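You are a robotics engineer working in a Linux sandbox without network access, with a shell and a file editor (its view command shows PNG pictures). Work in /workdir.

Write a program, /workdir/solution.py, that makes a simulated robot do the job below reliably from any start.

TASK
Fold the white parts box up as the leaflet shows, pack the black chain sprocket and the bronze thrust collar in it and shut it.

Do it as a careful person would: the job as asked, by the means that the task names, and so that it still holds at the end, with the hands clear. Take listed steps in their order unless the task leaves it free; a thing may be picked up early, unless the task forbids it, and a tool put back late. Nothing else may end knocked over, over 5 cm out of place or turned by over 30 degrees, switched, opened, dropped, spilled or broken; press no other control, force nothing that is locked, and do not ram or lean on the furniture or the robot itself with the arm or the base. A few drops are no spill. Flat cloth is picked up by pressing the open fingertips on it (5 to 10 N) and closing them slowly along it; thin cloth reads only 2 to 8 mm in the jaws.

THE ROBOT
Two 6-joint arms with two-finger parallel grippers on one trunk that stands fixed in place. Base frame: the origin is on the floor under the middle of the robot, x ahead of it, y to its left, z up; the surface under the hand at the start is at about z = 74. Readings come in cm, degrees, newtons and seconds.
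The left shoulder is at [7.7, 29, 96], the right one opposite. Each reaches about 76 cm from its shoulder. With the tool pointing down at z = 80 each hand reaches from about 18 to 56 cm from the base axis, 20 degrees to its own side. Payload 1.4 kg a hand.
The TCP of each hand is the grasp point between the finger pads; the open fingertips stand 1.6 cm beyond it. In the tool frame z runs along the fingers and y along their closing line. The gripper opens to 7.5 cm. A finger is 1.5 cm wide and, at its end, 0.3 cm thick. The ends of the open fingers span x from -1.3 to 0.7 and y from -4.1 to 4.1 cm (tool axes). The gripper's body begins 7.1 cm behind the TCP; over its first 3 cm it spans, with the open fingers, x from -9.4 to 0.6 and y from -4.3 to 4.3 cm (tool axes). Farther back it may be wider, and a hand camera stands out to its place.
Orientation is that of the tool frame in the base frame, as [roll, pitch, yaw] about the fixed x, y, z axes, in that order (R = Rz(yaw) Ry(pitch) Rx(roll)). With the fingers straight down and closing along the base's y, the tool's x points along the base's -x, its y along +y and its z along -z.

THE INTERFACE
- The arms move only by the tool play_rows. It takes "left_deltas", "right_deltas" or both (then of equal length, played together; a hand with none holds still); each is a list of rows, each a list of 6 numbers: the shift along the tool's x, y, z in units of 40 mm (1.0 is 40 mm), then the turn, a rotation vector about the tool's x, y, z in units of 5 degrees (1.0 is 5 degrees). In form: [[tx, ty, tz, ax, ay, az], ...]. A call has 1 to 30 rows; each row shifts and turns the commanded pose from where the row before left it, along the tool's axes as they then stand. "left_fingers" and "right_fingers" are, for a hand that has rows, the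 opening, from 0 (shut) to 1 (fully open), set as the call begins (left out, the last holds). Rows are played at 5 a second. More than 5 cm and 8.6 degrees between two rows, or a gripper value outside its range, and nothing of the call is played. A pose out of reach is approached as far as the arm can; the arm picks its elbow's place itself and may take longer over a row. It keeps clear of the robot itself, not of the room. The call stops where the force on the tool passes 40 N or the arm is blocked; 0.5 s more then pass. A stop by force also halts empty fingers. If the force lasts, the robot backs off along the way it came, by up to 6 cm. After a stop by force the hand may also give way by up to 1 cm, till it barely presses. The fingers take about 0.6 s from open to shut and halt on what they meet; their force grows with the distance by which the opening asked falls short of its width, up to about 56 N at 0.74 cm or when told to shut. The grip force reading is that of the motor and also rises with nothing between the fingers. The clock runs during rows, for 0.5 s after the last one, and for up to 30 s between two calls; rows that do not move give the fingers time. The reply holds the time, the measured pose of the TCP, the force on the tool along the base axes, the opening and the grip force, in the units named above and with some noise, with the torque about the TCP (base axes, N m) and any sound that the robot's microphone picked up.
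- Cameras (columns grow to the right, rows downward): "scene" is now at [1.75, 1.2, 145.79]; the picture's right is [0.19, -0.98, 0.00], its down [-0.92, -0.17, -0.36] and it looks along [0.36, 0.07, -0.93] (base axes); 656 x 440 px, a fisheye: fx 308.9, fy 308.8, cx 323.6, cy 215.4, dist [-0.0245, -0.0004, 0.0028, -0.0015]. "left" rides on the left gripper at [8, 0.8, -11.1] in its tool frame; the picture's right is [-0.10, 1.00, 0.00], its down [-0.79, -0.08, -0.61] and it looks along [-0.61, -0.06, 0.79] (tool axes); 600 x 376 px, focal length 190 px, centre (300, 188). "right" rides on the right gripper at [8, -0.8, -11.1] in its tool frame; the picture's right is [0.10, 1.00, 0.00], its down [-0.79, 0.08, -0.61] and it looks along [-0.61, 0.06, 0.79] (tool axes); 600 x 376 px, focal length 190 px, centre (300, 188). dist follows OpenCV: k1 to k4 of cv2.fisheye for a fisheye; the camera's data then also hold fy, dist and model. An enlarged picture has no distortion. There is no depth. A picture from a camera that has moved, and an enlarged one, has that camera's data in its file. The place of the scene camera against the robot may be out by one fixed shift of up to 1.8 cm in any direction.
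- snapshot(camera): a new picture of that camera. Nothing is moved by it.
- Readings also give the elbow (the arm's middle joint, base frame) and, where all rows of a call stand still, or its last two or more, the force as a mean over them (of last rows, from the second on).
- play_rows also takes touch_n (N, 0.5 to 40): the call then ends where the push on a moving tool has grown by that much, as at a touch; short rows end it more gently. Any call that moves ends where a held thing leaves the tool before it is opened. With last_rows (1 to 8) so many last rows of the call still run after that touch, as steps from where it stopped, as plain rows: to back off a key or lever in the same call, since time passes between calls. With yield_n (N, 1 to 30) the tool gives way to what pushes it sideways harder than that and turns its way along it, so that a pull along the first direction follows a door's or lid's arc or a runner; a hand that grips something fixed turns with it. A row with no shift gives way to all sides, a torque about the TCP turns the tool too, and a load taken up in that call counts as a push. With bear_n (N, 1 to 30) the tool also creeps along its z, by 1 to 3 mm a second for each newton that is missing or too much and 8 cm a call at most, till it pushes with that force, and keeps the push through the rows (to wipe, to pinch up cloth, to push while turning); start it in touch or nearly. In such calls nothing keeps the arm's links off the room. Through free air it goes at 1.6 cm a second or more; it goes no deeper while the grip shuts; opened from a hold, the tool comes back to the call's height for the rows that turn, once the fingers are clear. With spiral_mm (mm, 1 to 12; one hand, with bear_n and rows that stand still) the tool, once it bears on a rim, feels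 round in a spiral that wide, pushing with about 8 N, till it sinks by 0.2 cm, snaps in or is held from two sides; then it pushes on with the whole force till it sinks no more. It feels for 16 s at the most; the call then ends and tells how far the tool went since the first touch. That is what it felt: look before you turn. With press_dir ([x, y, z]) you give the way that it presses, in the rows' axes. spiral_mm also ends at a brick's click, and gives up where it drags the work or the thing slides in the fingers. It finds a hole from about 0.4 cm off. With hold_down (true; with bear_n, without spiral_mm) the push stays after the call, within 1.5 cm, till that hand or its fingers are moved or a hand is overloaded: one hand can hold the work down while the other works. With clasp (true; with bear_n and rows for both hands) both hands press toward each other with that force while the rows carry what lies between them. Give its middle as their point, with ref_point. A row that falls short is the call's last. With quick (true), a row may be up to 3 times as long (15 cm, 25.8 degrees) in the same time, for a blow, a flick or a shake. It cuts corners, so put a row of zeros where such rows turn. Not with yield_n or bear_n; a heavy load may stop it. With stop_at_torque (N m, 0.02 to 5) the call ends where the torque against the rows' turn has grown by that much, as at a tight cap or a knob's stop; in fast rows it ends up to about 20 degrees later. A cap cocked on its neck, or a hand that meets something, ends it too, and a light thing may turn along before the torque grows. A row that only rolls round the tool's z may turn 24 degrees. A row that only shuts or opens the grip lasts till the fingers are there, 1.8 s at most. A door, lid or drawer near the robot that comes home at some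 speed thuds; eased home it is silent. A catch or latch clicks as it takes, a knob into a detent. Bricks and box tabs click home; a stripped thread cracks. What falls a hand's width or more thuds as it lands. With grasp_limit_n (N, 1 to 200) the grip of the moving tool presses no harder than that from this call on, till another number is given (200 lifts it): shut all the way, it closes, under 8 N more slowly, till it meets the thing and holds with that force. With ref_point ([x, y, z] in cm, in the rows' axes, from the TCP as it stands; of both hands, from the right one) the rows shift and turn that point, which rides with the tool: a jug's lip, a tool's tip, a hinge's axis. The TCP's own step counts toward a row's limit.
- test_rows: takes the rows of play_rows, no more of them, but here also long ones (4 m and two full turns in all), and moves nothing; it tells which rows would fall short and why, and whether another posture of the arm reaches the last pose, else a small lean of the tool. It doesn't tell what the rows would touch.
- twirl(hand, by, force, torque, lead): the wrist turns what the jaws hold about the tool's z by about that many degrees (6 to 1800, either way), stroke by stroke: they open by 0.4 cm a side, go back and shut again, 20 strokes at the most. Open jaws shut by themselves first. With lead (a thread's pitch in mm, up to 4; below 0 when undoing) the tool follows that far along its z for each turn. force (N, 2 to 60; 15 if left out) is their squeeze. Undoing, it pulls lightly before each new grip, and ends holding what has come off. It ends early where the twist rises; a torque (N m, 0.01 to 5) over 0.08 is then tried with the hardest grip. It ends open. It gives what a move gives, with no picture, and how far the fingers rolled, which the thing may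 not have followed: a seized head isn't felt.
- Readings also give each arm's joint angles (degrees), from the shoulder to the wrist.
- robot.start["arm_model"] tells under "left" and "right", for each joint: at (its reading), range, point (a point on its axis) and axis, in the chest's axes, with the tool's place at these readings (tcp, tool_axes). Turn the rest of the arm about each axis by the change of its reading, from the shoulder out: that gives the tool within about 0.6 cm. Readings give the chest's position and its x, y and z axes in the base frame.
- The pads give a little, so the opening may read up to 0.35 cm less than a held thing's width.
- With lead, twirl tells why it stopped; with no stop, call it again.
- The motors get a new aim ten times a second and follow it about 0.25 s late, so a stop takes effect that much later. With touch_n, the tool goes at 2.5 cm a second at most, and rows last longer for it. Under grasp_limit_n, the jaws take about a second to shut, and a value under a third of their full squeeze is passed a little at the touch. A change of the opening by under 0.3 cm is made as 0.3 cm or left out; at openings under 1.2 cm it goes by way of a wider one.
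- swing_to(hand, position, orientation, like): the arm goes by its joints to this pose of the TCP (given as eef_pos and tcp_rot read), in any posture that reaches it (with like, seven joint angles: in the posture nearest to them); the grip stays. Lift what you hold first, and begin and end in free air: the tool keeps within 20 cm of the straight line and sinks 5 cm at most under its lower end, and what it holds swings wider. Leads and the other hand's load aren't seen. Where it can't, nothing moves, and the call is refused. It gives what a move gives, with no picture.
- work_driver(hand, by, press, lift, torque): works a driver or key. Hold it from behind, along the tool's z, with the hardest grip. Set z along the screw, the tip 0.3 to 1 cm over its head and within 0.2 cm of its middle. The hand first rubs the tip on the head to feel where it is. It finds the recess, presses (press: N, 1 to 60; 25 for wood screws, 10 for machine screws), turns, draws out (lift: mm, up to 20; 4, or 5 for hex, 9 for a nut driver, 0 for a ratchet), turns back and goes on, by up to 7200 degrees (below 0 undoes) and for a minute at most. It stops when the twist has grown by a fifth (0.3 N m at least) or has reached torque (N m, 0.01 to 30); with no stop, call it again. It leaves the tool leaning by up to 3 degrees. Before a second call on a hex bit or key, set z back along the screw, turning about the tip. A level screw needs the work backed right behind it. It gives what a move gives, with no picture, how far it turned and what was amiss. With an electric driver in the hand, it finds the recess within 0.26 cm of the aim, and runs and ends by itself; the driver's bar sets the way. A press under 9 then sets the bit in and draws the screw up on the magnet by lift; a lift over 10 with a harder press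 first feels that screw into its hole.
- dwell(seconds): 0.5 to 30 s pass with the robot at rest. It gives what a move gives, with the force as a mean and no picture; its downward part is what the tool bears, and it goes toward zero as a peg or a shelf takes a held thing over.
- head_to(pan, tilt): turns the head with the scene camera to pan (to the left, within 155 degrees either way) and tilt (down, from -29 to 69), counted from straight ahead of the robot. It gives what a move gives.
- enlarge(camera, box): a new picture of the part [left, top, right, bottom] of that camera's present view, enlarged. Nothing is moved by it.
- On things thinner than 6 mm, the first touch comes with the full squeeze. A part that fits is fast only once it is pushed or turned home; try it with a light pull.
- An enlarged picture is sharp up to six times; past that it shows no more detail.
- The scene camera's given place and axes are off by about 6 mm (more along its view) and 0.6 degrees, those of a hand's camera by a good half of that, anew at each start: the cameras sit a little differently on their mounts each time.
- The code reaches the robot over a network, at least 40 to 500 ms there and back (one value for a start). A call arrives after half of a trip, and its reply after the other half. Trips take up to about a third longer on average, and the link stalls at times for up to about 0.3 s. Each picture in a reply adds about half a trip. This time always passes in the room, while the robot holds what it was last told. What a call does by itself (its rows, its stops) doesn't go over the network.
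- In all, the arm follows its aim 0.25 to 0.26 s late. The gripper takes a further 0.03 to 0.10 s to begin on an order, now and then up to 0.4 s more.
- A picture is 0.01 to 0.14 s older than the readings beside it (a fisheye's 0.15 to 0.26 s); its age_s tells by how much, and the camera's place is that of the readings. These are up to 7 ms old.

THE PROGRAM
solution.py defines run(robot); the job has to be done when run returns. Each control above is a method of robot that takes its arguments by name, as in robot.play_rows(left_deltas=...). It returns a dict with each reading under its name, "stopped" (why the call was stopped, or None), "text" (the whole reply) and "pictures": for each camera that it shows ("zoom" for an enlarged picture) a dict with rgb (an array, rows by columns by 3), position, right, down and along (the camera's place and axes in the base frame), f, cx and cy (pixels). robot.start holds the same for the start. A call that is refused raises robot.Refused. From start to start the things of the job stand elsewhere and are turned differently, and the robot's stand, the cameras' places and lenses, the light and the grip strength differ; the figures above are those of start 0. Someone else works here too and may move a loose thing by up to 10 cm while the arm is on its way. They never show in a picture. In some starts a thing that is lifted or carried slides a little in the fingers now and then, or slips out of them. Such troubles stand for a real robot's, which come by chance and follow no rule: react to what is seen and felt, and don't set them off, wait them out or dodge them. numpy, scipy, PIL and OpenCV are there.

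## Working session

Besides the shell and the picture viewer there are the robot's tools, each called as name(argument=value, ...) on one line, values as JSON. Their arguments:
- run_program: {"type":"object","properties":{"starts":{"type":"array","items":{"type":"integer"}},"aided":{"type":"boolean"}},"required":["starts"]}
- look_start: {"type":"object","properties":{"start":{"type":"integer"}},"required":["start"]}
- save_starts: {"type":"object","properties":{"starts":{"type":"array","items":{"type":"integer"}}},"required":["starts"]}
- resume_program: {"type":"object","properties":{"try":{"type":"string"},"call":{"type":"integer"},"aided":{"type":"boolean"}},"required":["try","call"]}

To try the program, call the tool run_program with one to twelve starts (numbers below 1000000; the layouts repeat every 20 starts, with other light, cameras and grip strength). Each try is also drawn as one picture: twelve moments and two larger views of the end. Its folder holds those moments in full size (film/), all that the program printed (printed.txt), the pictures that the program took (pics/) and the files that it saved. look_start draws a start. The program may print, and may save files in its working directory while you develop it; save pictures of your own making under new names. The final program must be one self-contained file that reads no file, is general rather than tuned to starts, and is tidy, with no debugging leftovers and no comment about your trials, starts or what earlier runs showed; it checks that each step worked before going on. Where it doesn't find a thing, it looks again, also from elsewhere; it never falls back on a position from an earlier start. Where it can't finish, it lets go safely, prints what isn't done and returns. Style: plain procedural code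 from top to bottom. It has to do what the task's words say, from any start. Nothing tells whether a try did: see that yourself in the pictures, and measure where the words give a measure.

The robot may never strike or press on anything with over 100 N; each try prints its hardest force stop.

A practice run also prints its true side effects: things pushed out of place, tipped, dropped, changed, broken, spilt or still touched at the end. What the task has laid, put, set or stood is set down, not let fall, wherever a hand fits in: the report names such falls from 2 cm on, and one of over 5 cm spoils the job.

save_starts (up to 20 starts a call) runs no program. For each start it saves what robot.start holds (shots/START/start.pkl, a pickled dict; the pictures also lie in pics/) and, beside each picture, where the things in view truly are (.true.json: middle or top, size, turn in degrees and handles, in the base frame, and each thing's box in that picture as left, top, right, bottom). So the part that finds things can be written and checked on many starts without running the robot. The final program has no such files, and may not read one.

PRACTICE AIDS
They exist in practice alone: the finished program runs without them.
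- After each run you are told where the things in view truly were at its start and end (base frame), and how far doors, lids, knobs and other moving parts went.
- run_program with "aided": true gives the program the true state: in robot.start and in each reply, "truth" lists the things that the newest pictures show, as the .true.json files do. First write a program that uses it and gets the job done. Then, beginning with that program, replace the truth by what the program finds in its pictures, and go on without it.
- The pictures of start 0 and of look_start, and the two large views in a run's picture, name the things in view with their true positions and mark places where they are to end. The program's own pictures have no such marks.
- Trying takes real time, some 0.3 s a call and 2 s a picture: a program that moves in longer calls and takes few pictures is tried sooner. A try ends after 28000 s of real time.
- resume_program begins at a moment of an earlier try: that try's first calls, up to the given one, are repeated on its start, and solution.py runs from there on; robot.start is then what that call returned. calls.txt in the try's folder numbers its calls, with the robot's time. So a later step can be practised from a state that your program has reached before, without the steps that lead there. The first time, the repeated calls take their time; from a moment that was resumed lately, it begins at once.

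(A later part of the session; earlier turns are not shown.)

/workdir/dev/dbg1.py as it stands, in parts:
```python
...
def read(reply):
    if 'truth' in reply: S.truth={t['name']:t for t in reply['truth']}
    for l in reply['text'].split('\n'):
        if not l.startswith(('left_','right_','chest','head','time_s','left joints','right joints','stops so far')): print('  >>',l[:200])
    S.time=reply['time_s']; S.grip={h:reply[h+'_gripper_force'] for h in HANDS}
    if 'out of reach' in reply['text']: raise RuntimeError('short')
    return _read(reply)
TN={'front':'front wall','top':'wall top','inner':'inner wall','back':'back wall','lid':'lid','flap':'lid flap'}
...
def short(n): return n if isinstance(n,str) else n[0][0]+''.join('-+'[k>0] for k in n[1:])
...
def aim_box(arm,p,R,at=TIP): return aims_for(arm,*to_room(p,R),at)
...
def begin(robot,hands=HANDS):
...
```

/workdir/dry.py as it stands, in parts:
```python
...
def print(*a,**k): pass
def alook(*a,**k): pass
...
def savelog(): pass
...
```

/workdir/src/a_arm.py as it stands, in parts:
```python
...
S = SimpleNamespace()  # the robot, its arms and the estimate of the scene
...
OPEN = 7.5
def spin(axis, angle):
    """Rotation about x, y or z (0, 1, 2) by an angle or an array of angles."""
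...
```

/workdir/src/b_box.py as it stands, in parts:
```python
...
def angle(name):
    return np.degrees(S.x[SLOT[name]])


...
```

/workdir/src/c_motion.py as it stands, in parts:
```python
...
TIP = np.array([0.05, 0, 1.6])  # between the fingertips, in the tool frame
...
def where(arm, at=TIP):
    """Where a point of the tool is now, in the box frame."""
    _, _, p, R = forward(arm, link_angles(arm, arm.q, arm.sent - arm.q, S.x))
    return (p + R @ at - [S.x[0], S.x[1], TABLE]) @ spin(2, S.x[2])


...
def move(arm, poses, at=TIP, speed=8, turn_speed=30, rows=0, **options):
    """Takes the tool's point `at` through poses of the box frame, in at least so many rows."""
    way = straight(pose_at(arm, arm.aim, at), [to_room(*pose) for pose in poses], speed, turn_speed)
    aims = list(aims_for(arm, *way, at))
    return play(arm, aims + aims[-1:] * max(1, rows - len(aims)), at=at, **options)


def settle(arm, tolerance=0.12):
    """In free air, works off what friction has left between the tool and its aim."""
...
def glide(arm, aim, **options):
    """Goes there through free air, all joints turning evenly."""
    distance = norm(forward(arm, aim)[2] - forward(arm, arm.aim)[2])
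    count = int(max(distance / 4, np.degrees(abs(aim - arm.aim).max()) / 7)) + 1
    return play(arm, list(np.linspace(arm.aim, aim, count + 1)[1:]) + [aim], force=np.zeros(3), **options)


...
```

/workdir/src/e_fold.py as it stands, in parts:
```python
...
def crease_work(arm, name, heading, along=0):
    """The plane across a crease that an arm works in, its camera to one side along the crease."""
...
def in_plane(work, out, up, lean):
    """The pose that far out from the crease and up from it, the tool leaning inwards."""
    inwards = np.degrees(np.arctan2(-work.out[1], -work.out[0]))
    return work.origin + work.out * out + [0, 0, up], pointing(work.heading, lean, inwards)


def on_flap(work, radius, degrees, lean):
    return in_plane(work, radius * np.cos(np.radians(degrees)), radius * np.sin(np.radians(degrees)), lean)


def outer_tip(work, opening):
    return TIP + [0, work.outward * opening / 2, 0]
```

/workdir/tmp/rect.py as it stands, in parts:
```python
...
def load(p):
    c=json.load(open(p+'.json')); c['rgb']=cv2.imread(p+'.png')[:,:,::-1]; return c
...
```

```bash
cd /workdir; cat > tmp/ops3.py <<'E'
def brief(tag,w,at):
    arm=w.arm; p=where(arm,at)-w.origin
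    print(f"  {tag}: out {p@w.out:.2f} z {p[2]+.15:.2f} oz {where(arm,outer_tip(w,arm.opening))[2]:.2f} F {(arm.felt@spin(2,S.x[2]))@w.out:.0f},{arm.felt[2]:.0f} op {arm.opening:.2f} g {S.grip[arm.hand]:.0f} |",short(w.name),'%.1f'%S.truth.get('white parts box '+TN[w.name],{'now':-99})['now'])
def lift(w,tops=(4,25,45),limit=10,F=24,l0=-5,clear=0.5,slow=5):
    arm=w.arm; inner=lambda op:outer_tip(w,-op); op=OPEN; gap=op-clear; d=gap-w.length
    print('LIFT',w.name,'limit',limit,'F',F,'l0',l0,'slow',slow)
    glide(arm,aim_box(arm,*in_plane(w,-d,4,l0),inner(op)),opening=op); alook(arm,quiet=True)
    move(arm,[in_plane(w,-d,1.2,l0)],inner(op)); settle(arm)
    P=lambda a:in_plane(w,-d,0.15,a)
    move(arm,[P(l0)],inner(op),speed=3,force=[0,0,-F/3],rows=3)
    move(arm,[P(l0)],inner(op),speed=3,force=[0,0,-F],rows=3); brief('pressed',w,inner(op))
    move(arm,[P(l0)],inner(gap),rows=4,opening=0,grasp_limit_n=limit); brief('squeeze',w,inner(arm.opening))
    gap=arm.opening; d=gap-w.length
    for k,top in enumerate(tops):
        move(arm,[P(top)],inner(gap-.1),turn_speed=25 if k else slow); brief('lift%d'%top,w,inner(arm.opening))
    move(arm,[P(top)],inner(OPEN),opening=OPEN,force=[0,0,-5],rows=3,grasp_limit_n=200)
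    move(arm,[in_plane(w,-d,4,top/2)],inner(OPEN),force=[0,0,0]); brief('free',w,inner(OPEN))
def pinch(w,lean,op=4,grip=20):
    arm=w.arm; alook(arm,quiet=True); a=np.radians(angle(w.name)); l=np.radians(lean); ex,ez=w.length*np.cos(a),w.length*np.sin(a)-0.15
    depth=min(3.2,(ez-0.15)/np.cos(l)); tx,tz=ex+depth*np.sin(l),ez-depth*np.cos(l); o=outer_tip(w,op)
    move(arm,[in_plane(w,tx+1.2,ez+2.5,lean)],o,opening=op); alook(arm,quiet=True)
    move(arm,[in_plane(w,tx+1.2,tz,lean)],o,speed=4); settle(arm); move(arm,[in_plane(w,tx-0.1,tz,lean)],o,speed=3); brief('under %.1f'%depth,w,o)
    w.r=w.length-depth; shut=depth*np.tan(np.pi/2+l-a)+0.4
    if shut<op-.5: move(arm,[in_plane(w,tx-0.1,tz,lean)],outer_tip(w,shut),opening=shut,rows=3,speed=10)
    move(arm,[in_plane(w,tx-0.1,tz,lean)],outer_tip(w,shut),opening=0,rows=3,grasp_limit_n=grip); brief('closed',w,outer_tip(w,arm.opening))
    move(arm,[on_flap(w,w.r,x,lean) if 0 else in_plane(w,w.length*np.cos(x)+depth*np.sin(l),w.length*np.sin(x)-depth*np.cos(l),lean) for x in np.linspace(a,np.pi/2+l,6)[1:]],speed=4); brief('aligned',w,TIP)
def bend(w,a0,a1,hold=0):
    arm=w.arm
    move(arm,[on_flap(w,w.r-0.1,a,a-90) for a in np.linspace(a0,a1,int(abs(a1-a0)/5.5)+2)[1:]],opening=0,grasp_limit_n=45); brief('bent %d'%a1,w,TIP)
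    if hold: read(S.robot.dwell(seconds=hold)); brief('held',w,TIP)
def unbend(w,a1,a2):
    arm=w.arm
    move(arm,[on_flap(w,w.r-0.1,a,a-90) for a in np.linspace(a1,a2,int(abs(a1-a2)/5.5)+2)[1:]])
    move(arm,[on_flap(w,w.r,a2,a2-90)],opening=4,rows=3,grasp_limit_n=200)
    move(arm,[on_flap(w,w.length+2,a2,a2-90)]); brief('free',w,TIP)
E
cat tmp/ops3.py - <<'E' | ./b.sh
def run(robot):
    begin(robot,['left']); arm=S.arms['left']
    w=crease_work(arm,'flap',180)
    lift(w)
    pinch(w,-25); bend(w,65,90); unbend(w,90,65)
    pinch(w,-20); bend(w,70,110); unbend(w,110,70)
    pinch(w,-20); bend(w,70,110,20); unbend(w,110,70)
    pinch(w,-15); bend(w,75,130); unbend(w,130,85)
    pinch(w,-5); bend(w,85,145); unbend(w,145,95)
    read(robot.dwell(seconds=30)); brief('later',w,TIP)
    savelog()
E
python3 dry.py 0
```

```text
dry ok 110.49999999999994
```

run_program(starts=[0], aided=true)

```text
start 0: the program ran to its end; ended at 211 s after 106 calls; force stops 0; side effects: none; picture: runs/030_start0/film.png
truly, at the start (base frame, cm): white parts box middle [39.0, 14.9, 74.1], turned 6.0 degrees; black chain sprocket middle [40.5, -20.7, 74.8], turned -58.0 degrees; white parts box inside top [39.0, 15.1, 74.3], turned 6.0 degrees; bronze thrust collar middle [61.5, -8.5, 74.8], turned -108.0 degrees; white parts box left side middle [28.7, 13.7, 74.1], turned to -0.0 degrees (shut 90.0, open 0.0); white parts box inner wall middle [40.9, -1.6, 74.1], turned to -0.0 degrees (shut 90.0, open 0.0); white parts box left front ear middle [29.8, 3.5, 74.1], turned to -0.0 degrees (shut 90.0, open 0.0); white parts box wall top middle [40.5, 1.5, 74.1], turned to -0.0 degrees (shut 90.0, open 0.0); white parts box left back ear middle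 [27.6, 23.9, 74.1], turned to 0.0 degrees (shut 90.0, open 0.0); white parts box front wall middle [40.2, 4.5, 74.1], turned to -0.0 degrees (shut 90.0, open 0.0); white parts box back wall middle [37.9, 25.3, 74.1], turned to -0.0 degrees (shut 90.0, open 0.0); white parts box right side middle [49.4, 16.0, 74.1], turned to -0.0 degrees (shut 90.0, open 0.0); white parts box right front ear middle [50.5, 5.8, 74.1], turned to -0.0 degrees (shut 90.0, open 0.0); white parts box left lid wing middle [27.5, 34.4, 74.1], turned to 0.0 degrees (shut 90.0, open 0.0); white parts box right back ear middle [48.2, 26.2, 74.1], turned to 0.0 degrees (shut 90.0, open 0.0); white parts box lid middle [36.8, 35.1, 74.1], turned to 0.0 degrees (shut 90.0, open 0.0)
truly, at the end (base frame, cm): white parts box middle [39.5, 9.9, 74.2], turned 8.0 degrees; black chain sprocket middle [40.5, -20.7, 74.8], turned -58.0 degrees; white parts box inside top [39.4, 10.1, 74.3], turned 8.0 degrees; bronze thrust collar middle [61.5, -8.5, 74.8], turned -108.0 degrees; white parts box lid flap middle [35.4, 37.6, 76.4], turned to 77.5 degrees (shut 90.0, open 0.0); white parts box lid middle [36.5, 30.0, 74.2], turned to -0.0 degrees (shut 90.0, open 0.0); white parts box right lid wing middle [45.6, 31.7, 74.2], turned to 0.5 degrees (shut 90.0, open 0.0); white parts box left lid wing middle [27.2, 29.0, 74.2], turned to 0.3 degrees (shut 90.0, open 0.0); white parts box back wall middle [37.9, 20.2, 74.2], turned to 0.0 degrees (shut 90.0, open 0.0); white parts box right back ear middle [48.2, 21.6, 74.2], turned to 0.0 degrees (shut 90.0, open 0.0); white parts box left back ear middle [27.7, 18.5, 74.2], turned to 0.0 degrees (shut 90.0, open 0.0); white parts box right side middle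 [49.8, 11.4, 74.2], turned to 0.5 degrees (shut 90.0, open 0.0); white parts box left side middle [29.1, 8.4, 74.2], turned to 0.2 degrees (shut 90.0, open 0.0); white parts box front wall middle [41.0, -0.4, 74.2], turned to 0.0 degrees (shut 90.0, open 0.0); white parts box inner wall middle [41.9, -6.5, 74.2], turned to 0.0 degrees (shut 90.0, open 0.0); white parts box right front ear middle [51.2, 1.3, 74.2], turned to 0.0 degrees (shut 90.0, open 0.0)
truly, parts that move: white parts box left side turns from 90 (shut) to 0 (open) degrees: -0 at the start, -0 to 0.3 on the way, 0.2 at the end; white parts box inner wall turns from 90 (shut) to 0 (open) degrees: -0 at the start, -0 to -0 on the way, 0 at the end; white parts box left front ear turns from 90 (shut) to 0 (open) degrees: -0 at the start, -0 to -0 on the way, -0 at the end; white parts box wall top turns from 90 (shut) to 0 (open) degrees: -0 at the start, -0 to -0 on the way, 0 at the end; white parts box left back ear turns from 90 (shut) to 0 (open) degrees: 0 at the start, 0 to 0 on the way, 0 at the end; white parts box front wall turns from 90 (shut) to 0 (open) degrees: -0 at the start, -0 to -0 on the way, 0 at the end; white parts box back wall turns from 90 (shut) to 0 (open) degrees: -0 at the start, -0 to 0.1 on the way, 0 at the end; white parts box right side turns from 90 (shut) to 0 (open) degrees: -0 at the start, -0 to 0.5 on the way, 0.5 at the end
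  look l 196 196 dpose [ 0. -0.] -0.0 tip [ 0.29 -0.12  0.7 ] {}
  look l 42 86 dpose [0.01 0.  ] -0.1 tip [-0.    0.01  0.01] {}
mount [ 0.24  0.42 -0.26] [-0.21 -0.38 -0.39] [ 0.8  -2.61  1.52 -1.81  1.69  0.18]
LIFT flap limit 10 F 24 l0 -5 slow 5
  pressed: out -2.24 z 0.63 oz 0.24 F -7,30 op 7.42 g 0 | flap 0.0
  squeeze: out -1.61 z 0.53 oz 0.29 F -0,24 op 6.66 g 7 | flap 0.0
  lift4: out -1.50 z 0.58 oz 1.09 F 1,22 op 6.41 g 11 | flap 9.7
  lift25: out -1.62 z 0.55 oz 3.18 F -1,29 op 6.05 g 10 | flap 39.8
  lift45: out -1.28 z 0.66 oz 4.24 F 1,24 op 4.97 g 2 | flap 59.7
  free: out -1.78 z 4.07 oz 7.00 F -0,-3 op 7.49 g 0 | flap 29.3
  under 2.2: out 4.67 z 0.43 oz 0.43 F 8,4 op 4.00 g 1 | flap 29.3
  closed: out 2.68 z 1.03 oz 1.03 F 0,8 op 1.51 g 14 | flap 31.8
  aligned: out 0.08 z 2.32 oz 2.26 F 4,-0 op 0.25 g 24 | flap 61.2
  bent 90: out -0.86 z 2.59 oz 2.59 F 1,2 op 0.22 g 56 | flap 87.4
  free: out 2.87 z 6.04 oz 5.18 F 0,-2 op 4.00 g 0 | flap 43.3
  under 3.1: out 3.42 z 0.58 oz 0.58 F 6,6 op 4.00 g 0 | flap 0.0
  closed: out 1.13 z 0.71 oz 0.71 F -4,8 op 0.00 g 0 | flap 0.0
  aligned: out 0.46 z 0.63 oz 0.63 F 3,-2 op 0.00 g 0 | flap 0.1
  bent 110: out -0.73 z 1.53 oz 1.53 F 1,3 op 0.00 g 0 | flap 12.0
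  free: out 2.20 z 6.23 oz 5.53 F -1,-2 op 4.00 g 0 | flap 13.4
  under 0.8: out 5.83 z 0.38 oz 0.38 F 7,4 op 4.03 g 1 | flap 13.4
  closed: out 3.57 z 0.75 oz 0.75 F -3,6 op 1.58 g 16 | flap 15.1
  aligned: out 0.30 z 3.81 oz 3.77 F 2,-0 op 0.22 g 32 | flap 65.0
  bent 110: out -1.92 z 4.02 oz 4.06 F 1,3 op 0.22 g 56 | flap 108.4
  held: out -1.83 z 3.97 oz 4.01 F 1,2 op 0.22 g 56 | flap 109.3
  free: out 2.10 z 6.48 oz 5.80 F -1,-1 op 4.00 g 0 | flap 64.3
  under 3.2: out 1.30 z 0.96 oz 0.96 F 2,-1 op 4.00 g 0 | flap 51.2
  closed: out 0.41 z 1.76 oz 1.76 F -3,4 op 0.25 g 24 | flap 73.9
  aligned: out 0.19 z 1.74 oz 1.71 F 3,-1 op 0.25 g 24 | flap 74.0
  bent 130: out -1.29 z 1.58 oz 1.65 F 2,2 op 0.22 g 56 | flap 129.6
  free: out 0.38 z 6.83 oz 6.65 F -1,-2 op 4.00 g 0 | flap 70.1
  under 3.2: out 1.42 z 1.26 oz 1.26 F 1,-2 op 4.00 g 0 | flap 70.1
  closed: out 0.64 z 1.62 oz 1.62 F -2,2 op 0.25 g 24 | flap 84.2
  aligned: out -0.09 z 1.67 oz 1.66 F 3,-2 op 0.25 g 24 | flap 83.7
  bent 145: out -1.58 z 1.21 oz 1.30 F 3,2 op 0.22 g 56 | flap 144.5
  free: out -0.75 z 6.87 oz 7.04 F 1,-3 op 4.00 g 0 | flap 77.5
  later: out -1.01 z 7.26 oz 7.43 F 2,-2 op 4.00 g 0 | flap 77.5
```

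```bash
cd /workdir
cat tmp/top.py | head -30; python3 - <<'E'
import pickle,numpy as np
st=pickle.load(open('/workdir/shots/0/start.pkl','rb')); print(st['arm_model']['left']['range'], st['arm_model']['right']['range'])
E
```

```text
exec(open('dev/k0.py').read()); exec(open('dev/v0.py').read())
ims=[];s=2.6
for i in range(20):
    d=pickle.load(open(f'shots/{i}/start.pkl','rb')); c=camera(d['pictures']['scene'])
    X,Y=np.meshgrid(np.arange(100,0,-1/s),np.arange(65,-50,-1/s),indexing='ij')
    q=project(c,np.stack([X,Y,0*X+74],-1)).astype(np.float32)
    im=cv2.remap(c['rgb'],q[...,0],q[...,1],cv2.INTER_LINEAR)[:,:,::-1].copy()
    for x in (20,40,60,80): cv2.line(im,(0,int((100-x)*s)),(999,int((100-x)*s)),(0,255,255))
    for y in (-30,0,30): cv2.line(im,(int((65-y)*s),0),(int((65-y)*s),999),(0,255,255))
    cv2.putText(im,str(i),(3,20),0,.7,(0,0,255),2); ims.append(im)
cv2.imwrite('tmp/a.png',np.vstack([np.hstack(ims[r*5:r*5+5]) for r in range(4)]))
[[-148.0, 173.0], [-88.0, 118.0], [0.0, 0.0], [2.0, 175.0], [-88.0, 88.0], [2.0, 178.0], [-118.0, 118.0]] [[-148.0, 173.0], [-88.0, 118.0], [0.0, 0.0], [2.0, 175.0], [-88.0, 88.0], [2.0, 178.0], [-118.0, 118.0]]
```

```bash
cd /workdir; python3 tmp/top.py
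```

```text
(no output)
```

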